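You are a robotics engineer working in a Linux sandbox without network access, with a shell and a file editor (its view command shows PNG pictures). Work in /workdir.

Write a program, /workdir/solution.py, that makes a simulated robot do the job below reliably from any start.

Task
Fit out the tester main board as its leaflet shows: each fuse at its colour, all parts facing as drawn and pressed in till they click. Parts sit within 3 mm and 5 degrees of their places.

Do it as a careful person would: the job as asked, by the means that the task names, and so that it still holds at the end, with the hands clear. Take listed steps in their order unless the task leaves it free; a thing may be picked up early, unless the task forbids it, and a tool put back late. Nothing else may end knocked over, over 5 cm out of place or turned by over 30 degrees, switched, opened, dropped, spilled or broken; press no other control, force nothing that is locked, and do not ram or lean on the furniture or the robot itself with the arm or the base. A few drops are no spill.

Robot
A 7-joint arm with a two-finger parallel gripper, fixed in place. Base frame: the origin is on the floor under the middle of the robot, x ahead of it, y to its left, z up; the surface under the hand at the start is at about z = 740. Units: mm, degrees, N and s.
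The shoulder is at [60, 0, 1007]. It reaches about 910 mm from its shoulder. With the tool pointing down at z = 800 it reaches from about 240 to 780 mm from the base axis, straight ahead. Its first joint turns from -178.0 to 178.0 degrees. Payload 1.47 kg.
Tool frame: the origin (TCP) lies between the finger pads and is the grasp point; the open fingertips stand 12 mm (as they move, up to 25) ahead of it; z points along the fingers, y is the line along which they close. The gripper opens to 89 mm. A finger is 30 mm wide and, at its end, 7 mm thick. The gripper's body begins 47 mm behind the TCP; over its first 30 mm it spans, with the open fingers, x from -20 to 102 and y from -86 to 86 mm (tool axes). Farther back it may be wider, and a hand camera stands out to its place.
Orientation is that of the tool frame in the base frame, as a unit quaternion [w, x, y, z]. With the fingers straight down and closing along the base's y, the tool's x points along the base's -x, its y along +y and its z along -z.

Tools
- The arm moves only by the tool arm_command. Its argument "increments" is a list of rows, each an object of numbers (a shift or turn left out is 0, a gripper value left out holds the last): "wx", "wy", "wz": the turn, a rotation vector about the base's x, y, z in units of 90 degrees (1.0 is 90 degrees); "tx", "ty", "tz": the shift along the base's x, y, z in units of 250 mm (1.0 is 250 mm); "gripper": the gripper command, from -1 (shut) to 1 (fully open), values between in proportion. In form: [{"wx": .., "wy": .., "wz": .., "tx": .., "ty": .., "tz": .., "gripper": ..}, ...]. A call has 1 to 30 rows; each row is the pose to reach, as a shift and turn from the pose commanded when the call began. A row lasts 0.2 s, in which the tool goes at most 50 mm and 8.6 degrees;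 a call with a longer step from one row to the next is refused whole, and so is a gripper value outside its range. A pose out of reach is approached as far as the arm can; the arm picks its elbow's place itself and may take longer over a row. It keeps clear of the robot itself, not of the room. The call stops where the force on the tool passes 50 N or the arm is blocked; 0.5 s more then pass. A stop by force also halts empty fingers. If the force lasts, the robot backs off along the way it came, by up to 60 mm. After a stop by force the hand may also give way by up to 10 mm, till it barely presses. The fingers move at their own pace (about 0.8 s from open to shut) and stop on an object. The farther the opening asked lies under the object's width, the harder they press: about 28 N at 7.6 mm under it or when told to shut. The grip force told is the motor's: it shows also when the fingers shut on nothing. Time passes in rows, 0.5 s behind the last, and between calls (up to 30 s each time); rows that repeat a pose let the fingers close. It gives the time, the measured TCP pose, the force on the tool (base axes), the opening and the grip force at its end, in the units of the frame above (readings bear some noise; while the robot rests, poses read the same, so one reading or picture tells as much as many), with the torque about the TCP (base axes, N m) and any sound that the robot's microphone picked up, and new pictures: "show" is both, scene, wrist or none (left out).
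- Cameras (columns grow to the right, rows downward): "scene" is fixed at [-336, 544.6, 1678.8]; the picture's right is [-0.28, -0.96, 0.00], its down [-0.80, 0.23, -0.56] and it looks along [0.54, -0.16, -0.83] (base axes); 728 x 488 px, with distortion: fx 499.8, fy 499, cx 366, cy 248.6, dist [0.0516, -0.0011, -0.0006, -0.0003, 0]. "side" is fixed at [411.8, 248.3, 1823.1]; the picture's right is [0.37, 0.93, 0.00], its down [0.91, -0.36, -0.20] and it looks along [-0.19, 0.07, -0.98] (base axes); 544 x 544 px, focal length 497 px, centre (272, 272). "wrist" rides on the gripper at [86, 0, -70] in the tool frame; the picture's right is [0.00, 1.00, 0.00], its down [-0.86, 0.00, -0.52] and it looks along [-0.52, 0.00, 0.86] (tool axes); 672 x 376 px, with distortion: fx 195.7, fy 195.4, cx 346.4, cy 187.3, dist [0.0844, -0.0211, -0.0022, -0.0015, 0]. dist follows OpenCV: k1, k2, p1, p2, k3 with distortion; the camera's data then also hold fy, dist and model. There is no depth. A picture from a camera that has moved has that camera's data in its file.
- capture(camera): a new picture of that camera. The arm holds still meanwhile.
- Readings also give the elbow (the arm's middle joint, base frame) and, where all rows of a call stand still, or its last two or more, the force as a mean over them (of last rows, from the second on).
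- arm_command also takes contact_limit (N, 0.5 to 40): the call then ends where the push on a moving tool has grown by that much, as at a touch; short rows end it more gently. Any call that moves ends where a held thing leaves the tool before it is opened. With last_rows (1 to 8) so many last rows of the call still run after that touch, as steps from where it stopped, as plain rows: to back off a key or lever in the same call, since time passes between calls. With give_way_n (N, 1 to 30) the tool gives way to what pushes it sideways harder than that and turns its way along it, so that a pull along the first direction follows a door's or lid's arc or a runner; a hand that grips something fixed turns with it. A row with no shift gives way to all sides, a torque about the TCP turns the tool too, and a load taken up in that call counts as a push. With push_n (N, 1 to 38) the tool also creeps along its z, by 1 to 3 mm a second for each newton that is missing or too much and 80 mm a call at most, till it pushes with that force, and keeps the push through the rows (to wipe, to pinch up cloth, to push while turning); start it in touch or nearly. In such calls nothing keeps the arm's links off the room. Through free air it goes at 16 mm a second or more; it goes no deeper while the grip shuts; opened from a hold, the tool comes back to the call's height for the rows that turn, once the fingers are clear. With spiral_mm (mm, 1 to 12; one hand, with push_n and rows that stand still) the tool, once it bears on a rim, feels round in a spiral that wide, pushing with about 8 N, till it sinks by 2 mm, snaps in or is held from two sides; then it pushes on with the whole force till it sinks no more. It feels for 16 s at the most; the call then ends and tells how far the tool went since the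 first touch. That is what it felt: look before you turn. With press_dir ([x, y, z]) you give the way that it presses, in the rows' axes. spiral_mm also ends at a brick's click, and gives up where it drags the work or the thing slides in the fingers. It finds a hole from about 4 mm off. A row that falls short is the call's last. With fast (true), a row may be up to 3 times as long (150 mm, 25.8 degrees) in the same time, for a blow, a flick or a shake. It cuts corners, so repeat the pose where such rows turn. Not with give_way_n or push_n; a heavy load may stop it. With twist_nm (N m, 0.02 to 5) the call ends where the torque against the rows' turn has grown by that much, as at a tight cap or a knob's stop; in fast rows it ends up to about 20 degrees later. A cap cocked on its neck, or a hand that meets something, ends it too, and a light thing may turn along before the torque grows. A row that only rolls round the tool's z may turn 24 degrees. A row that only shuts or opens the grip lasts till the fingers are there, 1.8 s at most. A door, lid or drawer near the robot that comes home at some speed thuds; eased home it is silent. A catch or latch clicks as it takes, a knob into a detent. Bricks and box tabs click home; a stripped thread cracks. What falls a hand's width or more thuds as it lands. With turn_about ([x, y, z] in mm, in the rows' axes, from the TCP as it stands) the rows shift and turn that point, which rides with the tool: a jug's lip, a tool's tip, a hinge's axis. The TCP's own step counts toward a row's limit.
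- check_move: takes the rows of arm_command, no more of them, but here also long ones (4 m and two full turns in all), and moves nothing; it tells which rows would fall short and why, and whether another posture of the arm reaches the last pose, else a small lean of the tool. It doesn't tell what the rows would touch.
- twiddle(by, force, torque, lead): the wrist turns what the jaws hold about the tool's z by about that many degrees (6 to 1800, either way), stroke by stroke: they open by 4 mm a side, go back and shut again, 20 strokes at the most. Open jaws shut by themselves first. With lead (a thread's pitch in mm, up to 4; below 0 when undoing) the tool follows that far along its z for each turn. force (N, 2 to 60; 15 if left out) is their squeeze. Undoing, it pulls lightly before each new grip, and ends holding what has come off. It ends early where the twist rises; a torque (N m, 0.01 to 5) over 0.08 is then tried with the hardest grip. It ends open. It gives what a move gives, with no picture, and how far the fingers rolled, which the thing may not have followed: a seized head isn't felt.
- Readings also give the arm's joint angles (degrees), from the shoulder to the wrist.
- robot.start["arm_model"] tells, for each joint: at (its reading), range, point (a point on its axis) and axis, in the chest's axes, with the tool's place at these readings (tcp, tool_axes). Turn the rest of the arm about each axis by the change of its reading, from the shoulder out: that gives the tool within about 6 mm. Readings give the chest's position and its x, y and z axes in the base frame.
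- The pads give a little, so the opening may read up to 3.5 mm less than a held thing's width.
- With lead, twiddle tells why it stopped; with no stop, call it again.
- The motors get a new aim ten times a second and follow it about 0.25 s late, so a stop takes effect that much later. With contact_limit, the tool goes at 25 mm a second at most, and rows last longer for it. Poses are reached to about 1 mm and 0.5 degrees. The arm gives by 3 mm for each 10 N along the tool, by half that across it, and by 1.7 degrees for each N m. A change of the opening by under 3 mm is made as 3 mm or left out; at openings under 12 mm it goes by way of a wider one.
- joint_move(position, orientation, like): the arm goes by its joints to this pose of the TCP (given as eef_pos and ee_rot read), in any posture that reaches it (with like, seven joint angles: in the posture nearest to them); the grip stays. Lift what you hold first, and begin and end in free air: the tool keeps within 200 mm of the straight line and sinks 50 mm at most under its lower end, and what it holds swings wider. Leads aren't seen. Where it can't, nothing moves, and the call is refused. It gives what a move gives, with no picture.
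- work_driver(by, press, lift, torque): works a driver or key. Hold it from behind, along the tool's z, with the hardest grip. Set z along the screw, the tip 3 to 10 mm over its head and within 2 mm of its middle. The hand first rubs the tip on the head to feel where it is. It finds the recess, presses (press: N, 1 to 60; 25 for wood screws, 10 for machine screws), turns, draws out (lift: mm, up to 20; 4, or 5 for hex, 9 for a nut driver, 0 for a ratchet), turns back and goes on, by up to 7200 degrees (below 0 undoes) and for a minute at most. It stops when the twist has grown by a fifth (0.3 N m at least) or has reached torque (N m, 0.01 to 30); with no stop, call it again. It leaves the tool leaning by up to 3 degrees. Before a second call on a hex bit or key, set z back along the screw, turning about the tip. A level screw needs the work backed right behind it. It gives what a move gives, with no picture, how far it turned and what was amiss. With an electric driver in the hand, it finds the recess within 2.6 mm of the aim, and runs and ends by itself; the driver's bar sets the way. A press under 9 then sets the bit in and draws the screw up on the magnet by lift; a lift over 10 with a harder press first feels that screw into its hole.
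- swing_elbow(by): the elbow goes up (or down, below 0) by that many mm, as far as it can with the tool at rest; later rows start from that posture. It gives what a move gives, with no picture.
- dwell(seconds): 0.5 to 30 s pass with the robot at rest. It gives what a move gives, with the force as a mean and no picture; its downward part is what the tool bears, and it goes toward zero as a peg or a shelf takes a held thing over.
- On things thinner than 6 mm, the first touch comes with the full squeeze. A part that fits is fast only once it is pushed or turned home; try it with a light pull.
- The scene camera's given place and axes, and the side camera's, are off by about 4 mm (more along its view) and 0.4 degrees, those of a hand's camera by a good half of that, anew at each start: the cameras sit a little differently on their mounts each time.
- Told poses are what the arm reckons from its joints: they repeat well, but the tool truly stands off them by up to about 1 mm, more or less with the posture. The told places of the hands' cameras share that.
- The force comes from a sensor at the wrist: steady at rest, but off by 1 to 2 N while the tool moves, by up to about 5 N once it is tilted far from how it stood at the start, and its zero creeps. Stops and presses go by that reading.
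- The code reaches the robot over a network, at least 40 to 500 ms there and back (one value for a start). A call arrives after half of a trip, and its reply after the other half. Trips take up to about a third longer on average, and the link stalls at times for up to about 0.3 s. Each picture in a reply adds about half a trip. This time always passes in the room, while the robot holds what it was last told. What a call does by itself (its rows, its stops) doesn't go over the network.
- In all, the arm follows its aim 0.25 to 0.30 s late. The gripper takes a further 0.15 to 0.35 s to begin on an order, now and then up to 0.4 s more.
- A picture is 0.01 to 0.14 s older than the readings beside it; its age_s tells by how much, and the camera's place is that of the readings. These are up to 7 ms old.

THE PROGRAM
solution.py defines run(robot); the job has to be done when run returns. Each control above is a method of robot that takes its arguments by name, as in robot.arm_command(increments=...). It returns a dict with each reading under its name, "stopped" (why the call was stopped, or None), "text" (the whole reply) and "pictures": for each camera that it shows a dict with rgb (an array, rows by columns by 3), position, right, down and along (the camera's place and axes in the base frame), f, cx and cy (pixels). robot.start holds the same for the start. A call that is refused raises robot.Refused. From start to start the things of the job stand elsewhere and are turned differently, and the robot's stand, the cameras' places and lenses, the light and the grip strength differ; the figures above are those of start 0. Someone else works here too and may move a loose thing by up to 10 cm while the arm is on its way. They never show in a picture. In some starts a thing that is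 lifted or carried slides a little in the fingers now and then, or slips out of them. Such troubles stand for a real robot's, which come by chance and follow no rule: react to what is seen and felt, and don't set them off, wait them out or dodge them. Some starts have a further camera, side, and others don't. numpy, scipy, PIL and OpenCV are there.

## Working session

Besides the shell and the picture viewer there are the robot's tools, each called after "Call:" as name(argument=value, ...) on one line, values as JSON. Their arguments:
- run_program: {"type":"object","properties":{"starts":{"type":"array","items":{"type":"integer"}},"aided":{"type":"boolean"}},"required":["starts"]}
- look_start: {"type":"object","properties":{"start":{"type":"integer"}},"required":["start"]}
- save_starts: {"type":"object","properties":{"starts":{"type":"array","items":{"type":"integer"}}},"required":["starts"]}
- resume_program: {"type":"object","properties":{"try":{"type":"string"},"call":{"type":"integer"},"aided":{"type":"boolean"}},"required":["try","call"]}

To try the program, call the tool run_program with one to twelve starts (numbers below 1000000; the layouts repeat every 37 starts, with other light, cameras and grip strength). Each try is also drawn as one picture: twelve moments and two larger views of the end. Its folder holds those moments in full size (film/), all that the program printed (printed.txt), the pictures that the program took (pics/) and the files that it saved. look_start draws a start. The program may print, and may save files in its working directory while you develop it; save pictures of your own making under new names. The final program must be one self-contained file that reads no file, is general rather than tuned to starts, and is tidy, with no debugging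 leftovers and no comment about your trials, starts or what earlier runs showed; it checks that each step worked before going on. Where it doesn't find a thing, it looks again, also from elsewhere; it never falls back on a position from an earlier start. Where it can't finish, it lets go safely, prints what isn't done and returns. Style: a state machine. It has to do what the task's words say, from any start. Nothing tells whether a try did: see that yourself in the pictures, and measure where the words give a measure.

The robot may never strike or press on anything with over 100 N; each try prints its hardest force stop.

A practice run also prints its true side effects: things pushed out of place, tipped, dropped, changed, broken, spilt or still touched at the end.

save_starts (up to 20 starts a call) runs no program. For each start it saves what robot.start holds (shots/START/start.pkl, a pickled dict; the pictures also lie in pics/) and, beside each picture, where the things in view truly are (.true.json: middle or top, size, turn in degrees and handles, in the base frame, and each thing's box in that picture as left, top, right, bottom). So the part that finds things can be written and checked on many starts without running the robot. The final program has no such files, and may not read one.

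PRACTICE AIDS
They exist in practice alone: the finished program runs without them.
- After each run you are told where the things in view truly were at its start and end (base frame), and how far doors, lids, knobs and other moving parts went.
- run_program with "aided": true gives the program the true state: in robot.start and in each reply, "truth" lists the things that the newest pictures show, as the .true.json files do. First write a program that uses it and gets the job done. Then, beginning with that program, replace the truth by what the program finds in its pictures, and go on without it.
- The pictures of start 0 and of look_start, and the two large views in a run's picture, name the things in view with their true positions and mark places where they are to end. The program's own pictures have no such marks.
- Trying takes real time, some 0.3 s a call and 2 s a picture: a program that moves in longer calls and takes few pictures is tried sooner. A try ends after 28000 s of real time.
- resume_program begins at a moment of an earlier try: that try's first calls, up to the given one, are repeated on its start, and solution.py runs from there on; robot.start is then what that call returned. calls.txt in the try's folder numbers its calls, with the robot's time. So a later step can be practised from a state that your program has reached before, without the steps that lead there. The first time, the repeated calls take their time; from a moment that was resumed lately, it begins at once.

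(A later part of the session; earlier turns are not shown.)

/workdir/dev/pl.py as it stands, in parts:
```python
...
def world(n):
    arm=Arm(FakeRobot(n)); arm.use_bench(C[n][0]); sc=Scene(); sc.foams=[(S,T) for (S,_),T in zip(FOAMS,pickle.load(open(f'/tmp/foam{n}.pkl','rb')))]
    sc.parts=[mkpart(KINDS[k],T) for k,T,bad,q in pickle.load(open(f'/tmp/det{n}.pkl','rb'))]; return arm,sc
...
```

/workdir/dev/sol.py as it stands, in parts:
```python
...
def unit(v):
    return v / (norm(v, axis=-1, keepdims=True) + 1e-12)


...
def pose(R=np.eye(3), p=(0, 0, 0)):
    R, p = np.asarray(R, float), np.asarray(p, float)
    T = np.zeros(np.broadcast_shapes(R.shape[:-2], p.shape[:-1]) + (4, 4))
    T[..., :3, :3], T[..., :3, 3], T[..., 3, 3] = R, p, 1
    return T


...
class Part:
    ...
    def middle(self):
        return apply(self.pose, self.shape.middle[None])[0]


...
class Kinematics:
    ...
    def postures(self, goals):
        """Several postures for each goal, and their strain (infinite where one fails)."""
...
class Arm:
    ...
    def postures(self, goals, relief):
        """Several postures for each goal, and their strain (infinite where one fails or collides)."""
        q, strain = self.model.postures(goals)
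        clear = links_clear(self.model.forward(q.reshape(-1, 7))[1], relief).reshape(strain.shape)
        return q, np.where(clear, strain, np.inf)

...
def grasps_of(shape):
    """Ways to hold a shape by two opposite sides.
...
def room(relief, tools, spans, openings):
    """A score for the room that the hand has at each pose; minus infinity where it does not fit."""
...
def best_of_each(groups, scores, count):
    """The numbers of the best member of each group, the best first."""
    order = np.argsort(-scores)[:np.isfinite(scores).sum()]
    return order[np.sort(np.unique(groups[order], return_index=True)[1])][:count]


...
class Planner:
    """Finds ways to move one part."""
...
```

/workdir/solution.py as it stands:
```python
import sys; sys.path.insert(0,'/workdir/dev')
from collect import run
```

```bash
cd /workdir; cat src/50_plan.py; cat dev/pl.py dev/build.py dev/collect.py dev/cal.py dev/det.py dev/tru.py
```

```text
# ---------------------------------------------------------------- planning

GRASP = np.dtype([("pose", float, (4, 4)), ("attitude", int), ("span", int), ("width", float),
                  ("hold", float), ("opening", int), ("score", float)])


@lru_cache(None)
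def grasps_of(shape):
    """Ways to hold a shape by two opposite sides.

    Each has the tool's pose in the shape's frame, a number for its attitude, the shape's greatest
    span between the fingers, the width gripped, and the side of a square as large as the contact.
    """
    found = []
    for axis in range(3):
        cells = grid(*[[0] if a == axis else np.arange(shape.bounds[0, a] + 0.4, shape.bounds[1, a], 1.5) for a in range(3)])
        inside = np.delete((cells[:, None] > shape.low - 0.4) & (cells[:, None] < shape.high + 0.4), axis, 2).all(2)
        cells, inside = cells[inside.any(1)], inside[inside.any(1)]
        top, bottom = np.where(inside, shape.high[:, axis], -99).max(1), np.where(inside, shape.low[:, axis], 99).min(1)
        for angle in np.arange(0, 360, 7.5):
            across = np.eye(3)[axis]
            along = about(across, angle) @ np.roll(across, 1)
            side = np.cross(across, along)
            u, v = cells @ side, cells @ along
            offset, tip = grid(np.arange(-18, 19, 3.0), np.r_[5:16:0.75, 16:31:1.5]).T
            middle, tip = offset + u[cells[:, 2] >= 0].mean(), tip + v.min()
            margin = np.minimum(15.5 - abs(u - middle[:, None]), tip[:, None] - v)
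            high, low = np.where(margin > -1.5, top, -99).max(1), np.where(margin > -1.5, bottom, 99).min(1)
            snug = np.exp(np.minimum((top - bottom) - (high - low)[:, None], 0) / 2)
            hold = 1.5 * np.sqrt((snug * np.clip(margin / 1.5 + 0.2, 0, 1) * (cells[:, 2] >= 0)).sum(1))
            places = (np.outer(middle, side) + np.outer(tip - finger_tip(np.clip(high - low, 0, 88)), along)
                      + np.outer(high + low, across) / 2)
            for sign in (1, -1):
                rows = np.zeros(len(hold), GRASP)
                rows["pose"] = pose(np.transpose([sign * side, sign * across, along]), places)
                rows["attitude"], rows["span"], rows["width"], rows["hold"] = len(found), round(shape.size[axis]), high - low, hold
                rows["score"] = 5 * np.minimum(hold / 18, 1) ** 0.5 - abs(offset) / 25 - (tip - v.min()) / 60 - (0, 0.7, 2)[axis]
                found.append(rows[hold > 4.5])
    return np.concatenate(found)


def way_out(tools):
    """The steepest way up that open fingers can take without brushing what stands between them."""
    return unit(Z - tools[..., 2, 1, None] * tools[..., :3, 1])


def room(relief, tools, spans, openings):
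    """A score for the room that the hand has at each pose; minus infinity where it does not fit."""
    scores = np.full(len(tools), -np.inf)
    upright = (tools[:, 2, 2] < -0.34) & (abs(tools[:, 2, 1]) < 0.75)
    for width, opening in set(zip(spans[upright], openings[upright])):
        fingers, body = finger_points(width, opening), body_points(opening)
        each = np.flatnonzero(upright & (spans == width) & (openings == opening))
        tight = relief.gap(tools[each], fingers, Relief.TIGHT)
        slanted = np.flatnonzero(abs(tools[each, 2, 1]) > 0.08)
        for back in (8, 16, 25):
            backed = pose(p=back * way_out(tools[each[slanted]])) @ tools[each[slanted]]
            tight[slanted] = np.minimum(tight[slanted], relief.gap(backed, fingers, Relief.TIGHT))
        each, tight = each[tight > 0], tight[tight > 0]
        clearance = relief.gap(tools[each], body, Relief.ROOMY)
        each, tight, clearance = (values[clearance > 4] for values in (each, tight, clearance))
        scores[each] = (np.minimum(tight, 2.5) / 6 + np.minimum(clearance, 16) / 12
                        + 1.5 * (relief.gap(tools[each], fingers, Relief.SNUG) > 0)
                        + 0.5 * (relief.gap(tools[each], fingers, Relief.ROOMY) > 0)
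                        - 1.5 * (1 + tools[each, 2, 2]) - 4 * tools[each, 2, 1] ** 2 - 3.75)
    return scores


def best_of_each(groups, scores, count):
    """The numbers of the best member of each group, the best first."""
    order = np.argsort(-scores)[:np.isfinite(scores).sum()]
    return order[np.sort(np.unique(groups[order], return_index=True)[1])][:count]


class Plan:
    """To take a part with a grasp and bring it to a goal, which is a seat or a place on the table."""

    def __init__(self, part, grasp, goal, seat, postures, score):
        self.part, self.grasp, self.goal, self.seat, self.score = part, grasp, goal, seat, score
        self.pick_posture, self.place_posture = postures


class Planner:
    """Finds ways to move one part."""
    RELEASE = 8

    def __init__(self, arm, scene, part):
        self.arm, self.scene, self.part, self.shape = arm, scene, part, part.shape
        self.relief = Relief(scene.bodies(part) + [(SURROUNDINGS, np.eye(4)), arm.column])
        self.picks, self.postures = self.find_picks()

    def find_picks(self):
        """The grasps that the arm can take on the part where it lies, and a posture for each attitude."""
        grasps = grasps_of(self.shape).copy()
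        tools, fits = self.part.pose @ grasps["pose"], np.full(len(grasps), -np.inf)
        for play, cost in ((14, 0), (8, 0.6), (4, 1.6)):
            tight = np.flatnonzero(fits < -1.2 - cost)
            score = room(self.relief, tools[tight], grasps["span"][tight], grasps["span"][tight] + play) - cost
            better = tight[score > fits[tight]]
            fits[better], grasps["opening"][better] = score[score > fits[tight]], grasps["span"][better] + play
        grasps["score"] += fits
        for failed in self.part.failed_grasps:
            grasps["score"] -= 2 * np.exp(-(angle_between(tools, failed) / 25) ** 2)
        leaders = best_of_each(grasps["attitude"], grasps["score"], 90)
        if not len(leaders):
            return grasps[:0], {}
        q, strain = self.arm.postures(tools[leaders], self.relief)
        cost = np.full(grasps["attitude"].max() + 1, np.inf)
        cost[grasps["attitude"][leaders]] = strain.min(1)
        grasps["score"] -= cost[grasps["attitude"]]
        postures = dict(zip(grasps["attitude"][leaders], q[np.arange(len(q)), strain.argmin(1)]))
        return grasps[np.isfinite(grasps["score"])], postures

    def best(self, grasps, goals, scores, groups, seat=None):
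        """The best plan among pairs of a grasp and a goal, once the room and the reach there count."""
        tools = goals @ grasps["pose"]
        scores = scores + room(self.relief, tools, grasps["span"], grasps["span"] + self.RELEASE)
        leaders = best_of_each(groups, scores, 36)
        if len(leaders):
            q, strain = self.arm.postures(tools[leaders], self.relief)
            first = np.array([self.postures[attitude] for attitude in grasps["attitude"][leaders]])
            total = scores[leaders, None] - strain - (abs(q - first[:, None]).max(2) / 250) ** 2
            i, j = np.unravel_index(total.argmax(), total.shape)
            if np.isfinite(total[i, j]):
                return Plan(self.part, grasps[leaders[i]], goals[leaders[i]], seat, (first[i], q[i, j]), total[i, j])

    def insertions(self, seats):
        """Plans that take the part straight to one of some seats."""
        others = Relief([(part.shape, part.pose) for part in self.scene.loose() if part is not self.part])
        firm = self.picks[(self.picks["hold"] > 5.5) & (self.picks["score"] > self.picks["score"].max() - 6)]
        turns = [np.eye(4), HALF_TURN][:1 + self.part.kind.reversible]
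        grasps, flip = np.tile(firm, len(turns)), np.repeat(np.arange(len(turns)), len(firm))
        scores = grasps["score"] + np.minimum(grasps["hold"] - 12, 0) / 4
        for seat in seats:
            if others.gap(seat, self.shape.skin(4.5)[0], Relief.SNUG) > 0:
                yield self.best(grasps, (seat @ turns)[flip], scores, 2 * grasps["attitude"] + flip, seat)

    def spots(self):
        """Places on the bare table, well apart, and a score for each."""
        free = cv2.distanceTransform((self.relief.height[0] < TABLE + 1).astype(np.uint8), cv2.DIST_L2, 5)
        places = grid(np.arange(-375, 361, 5), np.arange(-150, 181, 5))
        clear = free[tuple((places - Relief.CORNER).astype(int).T)]
        reach = norm(places - self.arm.model.shoulder[:2], axis=1)
        brink = np.minimum(places[:, 1] - BENCH.bounds[0, 1], BENCH.bounds[1, 0] - places[:, 0])
        scores = (np.minimum(clear - 40, 0) / 12 + np.minimum(brink - 60, 0) / 25
                  - (np.maximum(abs(reach - 470) - 100, 0) / 120) ** 2 - norm(places - self.part.middle[:2], axis=1) / 700)
        scores[(clear < self.shape.size.max() / 2 + 6) | (places[:, 1] > 50) & (abs(places[:, 0]) < 260)] = -np.inf
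        chosen = []
        while len(chosen) < 6 and np.isfinite(scores.max()):
            chosen.append((places[scores.argmax()], scores.max()))
            scores[norm(places - chosen[-1][0], axis=1) < 70] = -np.inf
        return chosen

    def parking(self, downs, cost):
        """A plan that sets the part down on the table with one of some directions pointing down."""
        options, spots, picks = [], self.spots(), self.picks
        for down in downs:
            rest = pose(swing(down, -Z)) @ pose(p=-self.shape.middle)
            rest = lifted(rest, TABLE - self.shape.lowest(rest))
            scores = picks["score"] + room(bare_table(), rest @ picks["pose"], picks["span"], picks["span"] + self.RELEASE)
            for i, (place, worth) in itertools.product(best_of_each(picks["attitude"], scores, 8), spots):
                options += [(i, pose(about(Z, yaw), (*place, 0)) @ rest, worth) for yaw in range(0, 360, 30)]
        if options:
            each, goals, worth = map(np.array, zip(*options))
            lottery = 0.6 * np.random.default_rng(self.part.moves).random(len(each))
            return self.best(picks[each], goals, picks["score"][each] + worth + lottery - cost, np.arange(len(each)))

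    def turns_left(self, down):
        """How often a part that rests with a direction pointing down has to be set down anew."""
        return 1.0 * (abs(down[..., 1]) < 0.7) if self.part.kind.reversible else np.round(down[..., 2] + 1)

    def plan(self, seats, in_the_way):
        """The best plan, counting each further handling of the part against it; None if there is none."""
        if not len(self.picks):
            return None
        plans, now = [], self.turns_left(-self.part.pose[2, :3])
        for plan in filter(None, self.insertions(seats)):
            plans.append(plan)
            if plan.score > 2:
                return plan
        rests = self.shape.rests[abs(self.shape.rests).max(1) > 0.97]
        turns = self.turns_left(rests) + 0.25 * (abs(rests[:, 0]) > 0.5)
        for left in np.unique(turns):
            idle = left >= now and not in_the_way
            cost = 1.5 + 2.5 * (left - np.clip(now - 1, 0, left)) + idle * (2 + 2 * self.part.moves)
            if all(plan.score < self.picks["score"].max() - cost for plan in plans):
                plans += filter(None, [self.parking(rests[turns == left], cost)])
        return max(plans, key=lambda plan: plan.score, default=None)


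@lru_cache(None)
def bare_table():
    return Relief([])
from det import *
class FakeRobot:
    def __init__(s,n): s.start=pickle.load(open(f'/workdir/shots/{n}/start.pkl','rb'))
def world(n):
    arm=Arm(FakeRobot(n)); arm.use_bench(C[n][0]); sc=Scene(); sc.foams=[(S,T) for (S,_),T in zip(FOAMS,pickle.load(open(f'/tmp/foam{n}.pkl','rb')))]
    sc.parts=[mkpart(KINDS[k],T) for k,T,bad,q in pickle.load(open(f'/tmp/det{n}.pkl','rb'))]; return arm,sc
def desc(p):
    g=p.grasp; a=p.part.pose@g['pose']; b=p.goal@g['pose']; lean=lambda T:f"{np.degrees(np.arccos(-T[2,2]))*np.sign(T[2,0]+1e-6):.0f}"
    return f"{'xyz'[abs(g['pose'][:3,1]).argmax()]} h{g['hold']:.0f} +{g['opening']-g['span']} {lean(a)}>{lean(b)} s{p.score:.1f} "+('IN' if p.seat is not None else f"park{p.goal[:2,3].round().astype(int).tolist()} up{p.goal[2,:3].round().astype(int).tolist()}".replace(' ',''))
if __name__=='__main__':
    for n in map(int,sys.argv[2:]):
        arm,sc=world(n); t=time.time(); moves=0
        for step in STEPS:
            for it in range(30):
                free=lambda k:[s for s in k.seats if not any(p.seat is s for p in sc.parts)]
                due=[p for p in sc.loose() if p.kind in step]
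                if not due: break
                onb=[p for p in sc.loose() if abs(p.middle[0])<150 and -92<p.middle[1]<120]
                plan=None
                for p in onb+[p for p in due if p not in onb]:
                    q=Planner(arm,sc,p).plan(free(p.kind) if p in due else [],p in onb)
                    if q and (not plan or q.score>plan.score): plan=q
                    if plan and plan.score>-1.5: break
                if plan: p=plan.part; p.moves+=1
                if plan and p.moves>5: plan=None
                if not plan: [sc.parts.remove(p) for p in due]; print(n,'STUCK',[(p.kind.name,p.middle.round(),p.pose[2,:3].round(1)) for p in due]); continue
                if plan.score<float(sys.argv[1]): print(n,p.kind.name[-8:],p.middle.round().astype(int),p.pose[2,:3].round(1),desc(plan))
                p.pose,p.seat=plan.goal,plan.seat; moves+=1; sc.parts.remove(p); sc.parts.insert(0,p)
        print(n,'moves',moves,'time',round(time.time()-t))
import glob,sys,os
os.chdir('/workdir')
s=''.join(open(f).read() for f in sorted(glob.glob('src/*.py'))).rstrip()+'\n'
open('dev/sol.py','w').write(s)
if '-f' in sys.argv: open('solution.py','w').write(s)
from ph2 import *
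from loc0 import locate
CAM=np.array([85.5,0,-70.35])
def views():
    out=[]
    R0=Rz(-90)@DOWN
    for y,xs in ((-120,range(-360,361,120)),(30,range(360,-361,-120))):
        for i,x in enumerate(xs): out.append(((x,y,205),(20 if i%2 else -20),25))
    out+=[((-60,0,165),90,0),((-60,-130,200),0,45),((60,-130,200),0,45),((60,0,165),-90,0),((0,40,170),0,0)]
    return [pose(Rz(yaw)@Rx(lean)@R0,np.array(e)-Rz(yaw)@Rx(lean)@R0@CAM) for e,yaw,lean in out]
def run(robot):
    b=locate(robot.start['pictures'].values())
    a=A(robot,[b[1],b[2],754,b[3]]); log=[]
    for T in views():
        T=a.B@T
        for i in range(20):
            q,c=a.k.postures(T)
            if c.min()<2.5 and q[0][c.argmin()][3]<165: break
            d=unit((T[:3,3]-[60,0,0])*[1,1,0]); T[:3,3]+=d*(15 if np.linalg.norm(T[:2,3]-[60,0])<450 else -15)
        q,c=q[0],c[0]; c=c+(abs(q-a.last['joint angles']).max(1)/200)**2; q4=Rotation.from_matrix(T[:3,:3]).as_quat()
        try: a.last=robot.joint_move(position=T[:3,3].tolist(),orientation=[float(q4[3]),*map(float,q4[:3])],like=q[c.argmin()].tolist())
        except robot.Refused as e: print('refused',len(log),q[c.argmin()],str(e)[:60]); continue
        if a.last['stopped'] or abs(a.last['joint angles']-q[c.argmin()]).max()>8: print(len(log),a.last['stopped'],q[c.argmin()],a.last['joint angles'])
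        r=robot.capture(camera='wrist'); log.append(dict(T=T,p=a.last['eef_pos'],q=a.last['ee_rot'],w=a.last['grip_width'],pic=r['pictures']['wrist'],keys=list(r)))
    pickle.dump(dict(board=b,log=log),open('survey.pkl','wb'))
from sol import *
import pickle,time,sys,glob,json
np.set_printoptions(precision=2,suppress=True,linewidth=170)
STARTS=(0,1,2,4,6,9,10,12,13,20,21,24)
def load(n,frame,mount=np.eye(4),verbose=False):
    d=pickle.load(open(f'/workdir/runs/011_start{n}/survey.pkl','rb')); V=[]; gain=np.ones(3); G=[]
    for e in d['log']:
        v=View.of(e['pic'],frame); v.camera=v.camera@mount; v.hide_hand(e['w']); V.append(v)
    gain=GREY/np.median(np.concatenate([table_colours(v) for v in V]),0)
    for v in V: balance(v,gain)
    return V
def truth(n):
    return list({tuple(t['centre']):t for f in glob.glob(f'/workdir/shots/{n}/pics/*.true.json') for t in json.load(open(f))['things']}.values())
if __name__=='__main__':
    out={}
    for n in STARTS:
        t=time.time(); s=pickle.load(open(f'../shots/{n}/start.pkl','rb'))
        B=spot_board([View.of(p,np.eye(4)) for p in s['pictures'].values()],754); t1=time.time()
        V=load(n,inv(B),verbose=n in (0,20)); T=slide_to_fit(V,BOARD,np.eye(4),10); t2=time.time()
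        T2,mount,q,err=calibrate(V,T); B2=B@T2
        print(n,T[:3,3],T2[:3,3]-T[:3,3],B2[:3,3],rotvec(B2[:3,:3]),'m',mount[:3,3],rotvec(mount[:3,:3]),round(q,2),len(err),err.std(0),np.diff([t,t1,t2,time.time()]))
        out[n]=(B2,mount)
    pickle.dump(out,open('cal.pkl','wb'))
from cal import *
from crops import sheet
C=pickle.load(open('/workdir/dev/cal.pkl','rb'))
import types
def mkpart(k,T): return Part(k,types.SimpleNamespace(pose=T),[])
def setup(n):
    B,m=C[n]; V=load(n,inv(B),m); sc=Scene(); sc.foams=[(S,slide_to_fit(V,S,T,14)) for S,T in sc.foams]
    return B,V,sc
def overlay(p,shape,T,k=2):
    im=cv2.resize((255*(p.rgb.clip(0,255)/255)**.75).astype(np.uint8),None,fx=k,fy=k,interpolation=cv2.INTER_CUBIC)
    sh=shape.sharp.copy(); shape.sharp[:]=True; P=p.edges(shape,T,1.5,2,p.depth)[0]; shape.sharp[:]=sh
    for q in p.project(P): cv2.circle(im,tuple(np.round(((q+.5)*k-.5)*16).astype(int)),9,(255,0,255),-1,cv2.LINE_AA,4)
    return im
def compare(part,B,tr):
    T=B@part.pose; c=apply(T,part.shape.middle[None])[0]; key=part.kind.name.split()
    ts=[t for t in tr if all(k in t['name'] for k in key)]
    if not ts: return None
    t=min(ts,key=lambda t:norm(c-t['centre'])); yaw=np.degrees(np.arctan2(T[1,0],T[0,0])); tilt=np.degrees(np.arccos(T[2,2])); per=180 if part.kind.reversible else 360
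    return t,c-t['centre'],(yaw-t['yaw']+per/2)%per-per/2,tilt-t['tilt'],T[2,0]
def report(sc,B,n,only_bad=False):
    tr=truth(n); used=[]
    for part in sc.parts:
        r=compare(part,B,tr); s=''; bad=False
        if r:
            t,d,dy,dt,xz=r; bad=norm(d)>2.5 or abs(dt)>5 or abs(dy)>5 and abs(xz)<.9; s=f"d {d.round(1)} yaw {dy:.0f} tilt {dt:.0f}/{t['tilt']} xz {xz:.1f}"+(' BAD' if bad else '')
            if norm(d)<12: used.append(t)
        part.bad=bad
        if bad or not r or not only_bad: print(f' {n} {part.kind.name:14s} {part.middle.round().astype(int)} c {part.fit.colours:.1f} e {part.fit.edges:.2f} a {part.fit.area:.0f} l {part.fit.lead:.0f}',s)
    for t in tr:
        if t not in used: print(f' {n} MISSED',t['name'],apply(inv(B),np.array([t['centre']]))[0].round(),t['tilt'])
if __name__=='__main__':
    for n in map(int,sys.argv[2:]):
        t=time.time(); B,V,sc=setup(n); t1=time.time(); sc.discover(V); print(n,'time',round(t1-t,1),round(time.time()-t1,1))
        report(sc,B,n,sys.argv[1]=='b')
        pickle.dump([(KINDS.index(p.kind),p.pose,p.bad,p.fit.quality) for p in sc.parts],open(f'/tmp/det{n}.pkl','wb'))
        pickle.dump([T for _,T in sc.foams],open(f'/tmp/foam{n}.pkl','wb')); ims=[]
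        for part in sc.parts: ims+=[overlay(p,part.shape,part.pose)[26:226,26:226] for p in (sc.patches(V,part.middle,part)*2)[:2]]
        sheet(ims,8,f'/tmp/det{n}.png')
from det import *
def kind_of(t): return next(k for k in KINDS if all(w in t['name'] for w in k.name.split()))
def true_parts(n):
    """parts from the truth, right for those that stand or lie +y up"""
    B=C[n][0]; out=[]
    for t in truth(n):
        k=kind_of(t); R=about(Z,t['yaw'])@about(X,t['tilt']); T=inv(B)@pose(R,t['centre']-R@k.shape.middle)
        p=mkpart(k,T); p.t=t; p.low=k.shape.lowest(T); p.simple=(t['tilt']<2 or 86<t['tilt']<95) and abs(p.low-TABLE)<1.5; out.append(p)
    return out
def show(p,k=2): return cv2.resize((255*(p.rgb.clip(0,255)/255)**.75).astype(np.uint8),None,fx=k,fy=k,interpolation=cv2.INTER_CUBIC)
if __name__=='__main__':
    ims=[];print({t['name']:t['size'] for t in truth(0) if t['tilt'] in (0,87,90)})
    for n in (0,1,6,20):
        B,m=C[n]; V=load(n,inv(B),m)
        for p in [p for p in true_parts(n) if p.simple and p.shape is MODULE][:2]:
            for v in nearest_views(V,p.middle,4):
                q=v.patch(p.middle,24,4).against(FIXTURES); ims+=[show(q,1),overlay(q,p.shape,p.pose,1)]
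    sheet(ims[:48],8,'/tmp/a.png')
```

```bash
cd /workdir/dev; export OMP_NUM_THREADS=1 OPENBLAS_NUM_THREADS=1; python3 build.py; ls /tmp/det*.pkl | wc -l; (python3 pl.py -3 1 2 4 6 9 10 > /tmp/pl1.txt 2>&1 &) ; python3 pl.py -3 12 13 20 21 24 > /tmp/pl2.txt 2>&1; sleep 45; cat /tmp/pl1.txt /tmp/pl2.txt | cut -c1-170 | head -90
```

```text
12
1 relay [-335  -82   -3] [ 0.  1. -0.] z h5 +14 -8>-8 s-5.7 park[-111,-141]up[0,1,0]
1 STUCK [('relay', array([-252.,  150.,   -3.]), array([-0.,  1., -0.]))]
1 red fuse [-340 -124  -11] [-0.  -1.   0.1] z h6 +14 3>3 s-3.0 park[-153,-121]up[0,-1,0]
1 moves 29 time 23
2 d module [   8 -129    2] [-1.   0.  -0.1] y h12 +14 3>3 s-3.6 park[170,-118]up[-1,0,0]
2 relay [-176   31   -3] [-0.  1. -0.] x h12 +14 15>15 s-3.5 park[-349,-101]up[0,1,0]
2 low fuse [-170  -21   -9] [0. 1. 0.] z h5 +8 45>45 s-8.6 park[-155,-121]up[0,1,0]
2 STUCK [('controller', array([-244.,  171.,   -5.]), array([0., 0., 1.]))]
2 moves 30 time 25
4 relay [-351   79   -3] [-0.  1. -0.] z h6 +14 23>23 s-5.8 park[-144,-119]up[0,1,0]
4 relay [-298  156   -3] [-0.  1. -0.] z h7 +14 38>38 s-6.1 park[-144,-119]up[0,1,0]
4 ntroller [-184  -33   -5] [ 0. -0. -1.] y h7 +14 0>0 s-4.2 park[-85,-130]up[0,0,-1]
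4 ntroller [ -15 -130   12] [ 0.  -1.  -0.1] x h9 +14 53>-45 s-4.2 IN
4 moves 34 time 28
6 relay [-21  90   9] [-0.2  0.9 -0.4] x h5 +14 -14>-30 s-3.2 park[164,-109]up[0,1,0]
6 moves 32 time 30
9 low fuse [-178  -66  -11] [-0.   1.   0.1] z h6 +14 3>3 s-3.3 park[-157,-129]up[0,1,0]
9 low fuse [-155 -125  -11] [0.  1.  0.1] x h7 +14 42>-45 s-3.3 IN
9 red fuse [-355  -40  -11] [ 0.  -1.   0.1] x h6 +14 42>-45 s-3.4 IN
9 al block [305 140  -7] [0. 1. 0.] x h15 +14 0>0 s-3.2 park[299,140]up[0,1,0]
9 al block [345   9  -7] [-0.  1. -0.] x h9 +4 -38>52 s-3.2 park[340,130]up[0,0,1]
9 moves 33 time 20
10 relay [-88  96   4] [-0.8  0.6 -0. ] z h9 +14 19>-15 s-3.5 park[67,-130]up[-1,0,0]
10 d module [185 101   6] [ 0.8 -0.4 -0.4] y h5 +8 22>-19 s-7.7 park[333,-131]up[1,0,0]
10 relay [-355  -80   -3] [ 0.  1. -0.] x h18 +14 -8>-8 s-3.3 park[-355,-93]up[0,1,0]
10 relay [-355  -80   -3] [ 0.  1. -0.] x h16 +14 -0>-0 s-5.7 park[-361,-91]up[0,1,0]
10 STUCK [('relay', array([-267.,  133.,   -3.]), array([ 0.,  1., -0.]))]
10 al block [339 -24  -7] [-0.  1. -0.] z h13 +14 0>0 s-3.7 park[346,-120]up[0,1,0]
10 al block [267 177  -7] [ 0.  1. -0.] z h10 +14 -15>-15 s-4.9 park[257,135]up[0,1,0]
10 al block [260 140  -7] [0. 1. 0.] z h12 +14 -8>-8 s-6.3 park[260,134]up[0,1,0]
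10 al block [260 140  -7] [0. 1. 0.] x h9 +14 23>23 s-7.2 park[340,124]up[0,1,0]
10 al block [340 130  -7] [0. 1. 0.] x h15 +14 0>0 s-7.6 park[340,124]up[0,1,0]
10 al block [340 130  -7] [0. 1. 0.] x h15 +14 0>0 s-9.5 park[337,125]up[0,1,0]
10 STUCK [('terminal block', array([340., 130.,  -7.]), array([0., 1., 0.]))]
10 moves 38 time 32
12 nge fuse [-355  -75  -11] [0.  1.  0.1] x h7 +14 42>-45 s-3.3 IN
12 ntroller [-90  95   8] [ 0.9 -0.4  0.3] z h5 +14 35>-38 s-5.1 park[-154,-123]up[0,-1,0]
12 moves 32 time 43
13 d module [173 -92   2] [ 1.  -0.  -0.1] y h5 +14 63>-30 s-3.3 park[335,-125]up[0,0,1]
13 red fuse [-355   20  -11] [0.  1.  0.1] x h7 +14 42>-45 s-3.5 IN
13 nge fuse [-335 -115  -11] [0.  1.  0.1] x h9 +14 -4>-4 s-4.3 park[-335,-119]up[0,1,0]
13 nge fuse [-335 -115  -11] [0.  1.  0.1] x h7 +8 57>-30 s-5.6 IN
13 al block [320 140  -7] [0. 1. 0.] x h15 +14 0>0 s-3.2 park[314,140]up[0,1,0]
13 al block [337 -56  -6] [-0.  1. -0.] z h12 +14 -2>0 s-4.2 park[340,-114]up[0,1,0]
13 moves 34 time 33
20 al block [ 95 -36   7] [-0.  1.  0.] x h5 +14 53>53 s-3.5 park[157,-130]up[0,1,0]
20 relay [-65  84  11] [-0.  1. -0.] x h7 +4 -15>-15 s-3.7 park[-142,-125]up[0,1,0]
20 d module [179  12  -2] [ 0.  1. -0.] x h9 +14 -9>-9 s-3.8 park[217,-136]up[0,1,0]
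20 relay [-333   62   -3] [-0.  1. -0.] z h6 +14 23>23 s-6.4 park[-166,-131]up[0,1,0]
20 STUCK [('relay', array([-272.,  176.,   -3.]), array([-0.,  1., -0.]))]
20 low fuse [ -10 -130  -11] [ 0.  -1.   0.1] x h9 +14 3>3 s-4.0 park[62,-134]up[0,-1,0]
20 moves 34 time 29
21 d module [180  45  -2] [ 0.  1. -0.] x h9 +14 -9>-9 s-3.3 park[167,-126]up[0,1,0]
21 moves 29 time 18
24 relay [-168   -1    2] [-0.3  1.  -0. ] z h6 +14 6>23 s-5.2 park[-351,-81]up[0,1,0]
24 relay [-316   55   -3] [-0.  1. -0.] z h6 +14 23>23 s-5.6 park[-366,-71]up[0,1,0]
24 relay [-165   67   -3] [-0.  1. -0.] z h5 +8 0>0 s-7.4 park[-340,32]up[0,1,0]
24 red fuse [-316  -14  -11] [ 0.  -1.   0.1] z h5 +14 3>3 s-3.4 park[-343,-11]up[0,-1,0]
24 al block [166  73  -7] [0. 1. 0.] x h5 +4 -15>-15 s-8.2 park[176,-120]up[0,1,0]
24 moves 34 time 28
```

```bash
cd /workdir; cat dev/ph2.py | cut -c1-260; cat runs/010_start0/printed.txt | cut -c1-220 | head -60
```

```text
from kin import *
import pickle
np.set_printoptions(precision=1,suppress=True,linewidth=170)
def tip(w): return 12+np.sqrt(55**2-(w/2-8.9)**2)-42.04
def gcmd(w): return float(np.clip(w/44.4-1,-1,1))
DOWN=np.diag([-1.,1,-1])
STD=('time','mean force','eef_pos','ee_rot','contact_force','torque','grip_width','grasp_force','joint angles','elbow','chest position','chest axes')
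def tool_of(r): q=r['ee_rot']; return pose(Rotation.from_quat([*q[1:],q[0]]).as_matrix(),r['eef_pos'])
class A:
    def __init__(s,robot,board):
        s.r=robot; s.k=Kinematics(robot.start); s.last=robot.start; s.T=tool_of(s.last); s.B=pose(Rz(board[3]),board[:3]); s.log=[]
    def show(s,tag):
        r=s.last; ex=[l for l in r['text'].split('\n') if l.split(':')[0] not in STD and not l.startswith('joints allow') and 'picture' not in l]
        print(tag,(inv(s.B)@tool_of(r))[:3,3],'F',s.B[:3,:3].T@r['contact_force'],'w',r['grip_width'],'t',r['time'],np.array(r['joint angles']).round().astype(int),ex)
    def line(s,T=None,grip=None,step=45,hold=0,**kw):
        T=s.T if T is None else T
        d=T[:3,3]-s.T[:3,3]; w=rotvec(T[:3,:3]@s.T[:3,:3].T); n=int(max(1,np.ceil(np.linalg.norm(d)/step),np.ceil(np.linalg.norm(w)/8)))
        rows=[dict(zip(('tx','ty','tz','wx','wy','wz'),map(float,np.r_[d/250,w/90]*min(i+1,n)/n)),**({} if grip is None else {'gripper':grip})) for i in range(n+hold)]
        s.last=s.r.arm_command(increments=rows,**kw); m=tool_of(s.last)
        s.T=m if s.last['stopped'] or 'push_n' in kw or np.linalg.norm(m[:3,3]-T[:3,3])>8 else T
        if s.last['stopped']: print('STOP',s.last['stopped'])
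    def shot(s,tag):
        r=s.r.capture(camera='wrist')
        s.log.append(dict(tag=tag,p=s.last['eef_pos'],q=s.last['ee_rot'],w=s.last['grip_width'],pic=r['pictures']['wrist'])); pickle.dump(s.log,open('log.pkl','wb'))
    def jm(s,T):
        q,c=s.k.postures(T); q,c=q[0],c[0]; c=c+(abs(q-s.last['joint angles']).max(1)/200)**2
        for i in np.argsort(c):
            if not np.isfinite(c[i]): break
            q4=Rotation.from_matrix(T[:3,:3]).as_quat()
            try: s.last=s.r.joint_move(position=T[:3,3].tolist(),orientation=[float(q4[3]),*map(float,q4[:3])],like=q[i].tolist())
            except s.r.Refused as e: print('refused',q[i],e); continue
            print('jm',q[i],np.array(s.last['joint angles'])-q[i],tool_of(s.last)[:3,3]-T[:3,3],s.last['time'],s.last['stopped']); s.T=tool_of(s.last); return
        raise SystemExit('no way')
    def hover(s,T,h=110,grip=None):
        if s.T[2,3]<T[2,3]+h: s.line(lifted(s.T,T[2,3]+h-s.T[2,3]))
        s.jm(lifted(T,h)); s.line(lifted(T,40),grip=grip)
def grasp(lean,cam,w,corner):
    """lean: angle of the hand from the part's +z toward +y; cam=+1: camera on the +y side; corner=(y,z): where the middle of the tip lies"""
    R=Rx(-lean)@(Rz(-90*cam)@DOWN)
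    return pose(R,np.array([0,*corner])-R[:,2]*tip(w))
def low(T,w): return min((T@[x,0,tip(w),1])[2] for x in (-16,16))
relay
low 736.9935672913954
jm [ 92.5 -18.9   9.6 163.7 -91.   41.3 135.8] [-3.9 -0.3  3.8 -0.   0.6 -1.2 -0.2] [-0.4 -0.1  0.2] 6.3 None
down [ -69.9 -153.9   14.4] F [ 0.6 -0.3  0.2] w 41.7 t 9.1 [  87   10   17  158 -111   52  164] []
shut [ -69.8 -153.8   14.6] F [ 0.4 -0.4  0.3] w 27.9 t 11.7 [  87   10   17  158 -111   52  164] []
low 750.8427770183922
jm [ 71.7  15.2   0.4 111.6  15.1  85.3  21.5] [-0.1 -0.2  0.1  0.2  0.1 -0.1  0.1] [ 0.1 -0.2  0. ] 18.1 None
STOP stopped in row 1: the force on the tool changed by as much as was asked; the commanded pose now lies on the row's line, as far along as the tool got
touch [ -70.1 -126.9   26.1] F [-0.9 -0.1  0.3] w 27.9 t 22.2 [ 71  26   2 116  16  70  18] ["stopped in row 1: the force on the tool changed by as much as was asked; the commanded pose now lies on the row's line, as far
jm [ 82.2 -12.1   0.7 142.5   0.2  49.6  37.8] [-0.1  0.1  0.  -0.1  0.2  0.1 -0.3] [-0.2  0.1  0.2] 28.7 None
down [ -69.5 -145.1   30.2] F [-0.1 -0.1  0.2] w 42.0 t 31.6 [ 81   4   2 148  -1  28  39] []
shut [ -69.6 -145.    30.4] F [0.1 0.1 0.1] w 27.9 t 34.1 [ 81   4   2 148  -1  28  39] []
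jm [ 63.9   6.2  -0.  117.6  -0.   56.2  18.9] [-1.8  0.1  1.7 -0.1 -0.2  0.   0.1] [ 0.7 -0.3  0.3] 38.5 None
above [ 3.3 18.4 57. ] F [-0.1  0.4 -0.3] w 27.9 t 41.5 [ 62  17   2 124  -1  40  20] []
STOP stopped in row 5: it sank and bears again, or is held from two sides; the commanded pose is now the measured one
spiral [ 3.3 20.4 47.3] F [-1.   0.3 -0.3] w 27.9 t 58.7 [ 60  19   4 121   0  42  19] ['the tool went since the first touch: [1.2, 1.2, -5.8]', 'heard: snap', 'stopped in row 5: it sank and bears again, or is held from 
open [ 3.2 20.5 47.3] F [-0.5  0.1 -0.1] w 38.1 t 60.5 [ 60  19   4 121   0  42  19] []
term
low 736.8935672913931
jm [106.6  45.8 -42.2  85.6  11.2 112.3 156.2] [-1.1 -0.8  1.5  0.2 -0.7 -0.3  0.9] [-0.2 -0.2  0.3] 66.9 None
down [-17.2 -92.7  23.3] F [-0.8 -5.4 27. ] w 45.3 t 69.9 [103  56 -36  86  14 103 159] []
shut [-15.1 -90.3  23.7] F [ 3.6 -0.5 26.5] w 31.2 t 72.4 [103  56 -36  86  14 103 158] []
low 743.9927770183924
jm [ 71.5  16.3   0.4 111.3  15.   84.6  21.2] [ 0.3 -0.1 -0.2  0.1  0.1 -0.1  0.1] [-0.3 -0.3  0.3] 79.7 None
STOP stopped in row 1: the force on the tool changed by as much as was asked; the commanded pose now lies on the row's line, as far along as the tool got
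touch [ -69.8 -122.8   23.9] F [-1.6  0.1 -0.6] w 31.2 t 83.5 [ 71  27   2 115  16  71  18] ["stopped in row 1: the force on the tool changed by as much as was asked; the commanded pose now lies on the row's line, as far
jm [ 82.2 -11.3   0.7 143.1   0.2  48.1  37.8] [ 0.3  0.2 -0.2 -0.1 -0.3  0.2  0.1] [-0.3 -0.3 -0.6] 90.3 None
down [ -69.8 -144.7   23.4] F [ 0.1  0.4 -0.2] w 45.3 t 93.1 [ 81   5   2 148   0  27  37] []
shut [ -69.8 -144.7   23.6] F [ 0.1  0.4 -0.1] w 31.5 t 95.7 [ 81   5   2 148   0  27  37] []
jm [ 59.7  -9.8   0.2 137.3   0.   52.5  14.8] [-0.3 -0.1  0.2  0.1 -0.1 -0.1  0.1] [ 0.5 -0.4  0.2] 100.3 None
above [ 59.1 -59.4  48. ] F [-0.5 -0.2 -0.3] w 31.5 t 103.1 [ 58   4   2 144   0  32  15] []
spiral [ 63.2 -61.2  36.3] F [-4.7 -3.3  7.6] w 31.2 t 121.4 [ 56   7   3 142   1  35  14] ['the tool went since the first touch: [1.5, -4.6, -3.9]']
open [ 63.5 -61.4  36.2] F [-0.6  0.1  0. ] w 40.8 t 123.7 [ 56   7   3 142   1  35  14] []
fuse
[-0.  -3.6 12.3  1. ] [  0.   16.9 -12.2   1. ]
jm [88.1 27.5  0.5 95.5 10.8 92.5 15.6] [-2.1  0.   2.5 -0.1 -1.  -0.   0.6] [ 0.8 -0.3  0.3] 128.9 None
down [-171.9 -161.6   16. ] F [-1.6  0.1 -0.2] w 44.1 t 133.2 [86 38  4 99  9 79 15] []
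shut [-171.8 -161.7   16.2] F [-1.5  0.2 -0.2] w 29.1 t 135.7 [86 38  4 99  9 79 15] []
jm [  74.8  -16.5   -7.5  154.8 -109.1   19.7  123.5] [-1.4 -0.1  1.3 -0.   0.3 -0.6 -0.1] [-0.5 -0.2  0.4] 142.7 None
above [  3.8 -45.2  44.9] F [ 0.3 -0.4  0. ] w 29.1 t 145.5 [  77    5   -5  152 -136   30  159] []
STOP stopped in row 5: it sank and bears again, or is held from two sides; the commanded pose is now the measured one
spiral [  3.3 -48.2  26.4] F [0.3 0.7 1.1] w 29.1 t 150.5 [  79   11   -1  155 -141   49  171] ['the tool went since the first touch: [-2.7, -1.3, -16.0]', 'heard: snap', 'stopped in row 5: it sank and bears again, or is
open [  3.3 -48.4  26.4] F [ 0.2 -0.4  0.1] w 39.3 t 152.3 [  79   11   -1  155 -141   49  171] []
```

View /workdir/start0/pics/000_side.png

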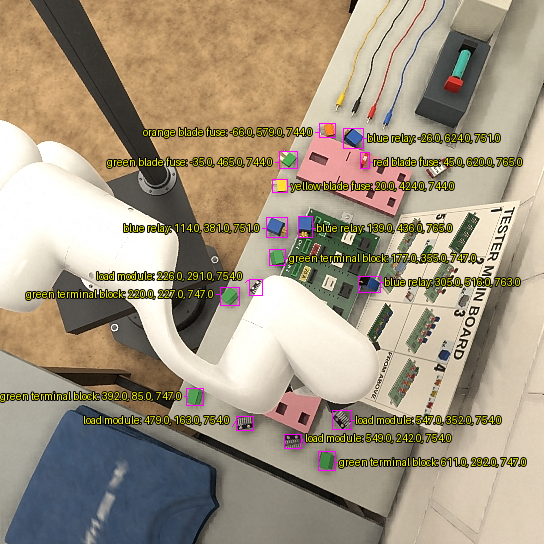

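```bash
cd /workdir/dev; export OMP_NUM_THREADS=1 OPENBLAS_NUM_THREADS=1; cat > st.py <<'E'
from pl import *
for n,xy in ((1,(-252,150)),(2,(-244,171)),(10,(-267,133)),(20,(-272,176)),(10,(267,177)),(4,(-298,156)),(4,(-351,79))):
    arm,sc=world(n); p=min(sc.parts,key=lambda p:norm(p.middle[:2]-xy)); P=Planner(arm,sc,p)
    d=p.middle-arm.model.shoulder
    g=grasps_of(p.shape); tools=p.pose@g['pose']; r=room(P.relief,tools,g['span'],g['span']+8); ok=np.isfinite(r)
    L=best_of_each(g['attitude'],r+g['score'],300); q,st=arm.model.postures(tools[L]); q2,st2=arm.postures(tools[L],P.relief)
    print(n,p.kind.name,p.middle.round(),'dist',norm(d[:2]).round(),'dir',unit(d[:2]),'x',p.pose[:3,0],'room',len(L),'ik',np.isfinite(st.min(1)).sum(),'clear',np.isfinite(st2.min(1)).sum(),'picks',len(P.picks))
    W=norm(tools[L,:3,3]-200*tools[L,:3,2]-arm.model.shoulder,axis=1)
    for i in np.argsort(W)[:2]: print('    ',W[i].round(),tools[L[i],:3,2],tools[L[i],:3,0],g['hold'][L[i]].round(),st[i].min().round(1))
    print('    near',[(o.kind.name,o.middle.round()) for o in sc.parts if o is not p and norm(o.middle-p.middle)<70])
m=arm.model; print(arm.robot.start['arm_model'])
E
python3 st.py 2>&1 | cut -c1-900
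```

```text
1 relay [-252.  150.   -3.] dist 827.0 dir [-0.44  0.9 ] x [-0.53  0.85 -0.  ] room 12 ik 0 clear 0 picks 0
     824.0 [ 0.32  0.2  -0.93] [-0.78 -0.49 -0.38] 19.0 inf
     824.0 [ 0.21  0.13 -0.97] [-0.82 -0.52 -0.25] 19.0 inf
    near []
2 controller [-244.  171.   -5.] dist 730.0 dir [-0.42  0.91] x [0.99 0.12 0.  ] room 8 ik 0 clear 0 picks 0
     747.0 [ 0.13  0.02 -0.99] [-0.98 -0.12 -0.13] 5.0 inf
     752.0 [ 0.26  0.03 -0.97] [-0.96 -0.12 -0.26] 8.0 inf
    near []
10 relay [-267.  133.   -3.] dist 758.0 dir [-0.57  0.82] x [0.64 0.77 0.  ] room 20 ik 0 clear 0 picks 0
     731.0 [ 0.45  0.55 -0.71] [0.46 0.54 0.71] 6.0 inf
     731.0 [ 0.39  0.47 -0.79] [0.51 0.61 0.61] 5.0 inf
    near []
20 relay [-272.  176.   -3.] dist 816.0 dir [-0.47  0.88] x [ 0.72 -0.7  -0.  ] room 16 ik 0 clear 0 picks 0
     786.0 [ 0.5   0.51 -0.7 ] [-0.49 -0.5  -0.71] 8.0 inf
     787.0 [ 0.43  0.44 -0.79] [-0.55 -0.57 -0.61] 14.0 inf
    near []
10 terminal block [267. 177.  -7.] dist 677.0 dir [0.15 0.99] x [-0.58  0.82  0.  ] room 10 ik 10 clear 10 picks 354
     573.0 [-0.5   0.71 -0.5 ] [-0.29  0.41  0.87] 8.0 0.7
     576.0 [-0.46  0.65 -0.61] [-0.35  0.5   0.79] 7.0 0.8
    near []
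4 relay [-298.  156.   -3.] dist 795.0 dir [-0.58  0.82] x [-0.3  -0.95 -0.  ] room 34 ik 6 clear 6 picks 213
     709.0 [ 0.28  0.88 -0.38] [0.11 0.37 0.92] 7.0 0.7
     710.0 [ 0.26  0.83 -0.5 ] [0.14 0.48 0.87] 7.0 0.5
    near []
4 relay [-351.   79.   -3.] dist 768.0 dir [-0.67  0.74] x [ 0.73 -0.69 -0.  ] room 44 ik 11 clear 11 picks 320
     586.0 [-0.63  0.6  -0.5 ] [-0.37  0.34  0.87] 6.0 0.0
     597.0 [-0.57  0.55 -0.61] [-0.45  0.41  0.79] 6.0 0.0
    near [('red fuse', array([-356.,   41.,  -11.]))]
{'at': [58.92, -5.86, 1.81, 108.55, 0.13, 77.33, -119.34], 'range': [[-175.0, 175.0], [-116.0, 118.0], [-175.0, 175.0], [-3.0, 181.0], [-175.0, 175.0], [-95.0, 178.0], [-175.0, 175.0]], 'point': [[60.0, 0.0, 0.0], [60.0, 0.0, 0.0], [44.6, -25.6, 291.5], [70.1, 20.0, 296.8], [241.8, 326.3, 297.2], [241.8, 326.3, 297.2], [279.1, 392.5, 200.1]], 'axis': [[0.0, 0.0, 1.0], [-0.8565, 0.5162, 0.0], [-0.0527, -0.0874, 0.9948], [-0.8723, 0.489, -0.0032], [0.4777, 0.8506, -0.2198], [-0.872, 0.4895, -0.0009], [0.0006, -0.0009, -1.0]], 'slides': [False, False, False, False, False, False, False], 'tcp': [279.2, 392.3, 50.3], 'tool_axes': [[-1.0, -0.0006, -0.0006], [-0.0006, 1.0, -0.0009], [0.0006, -0.0009, -1.0]]}
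```

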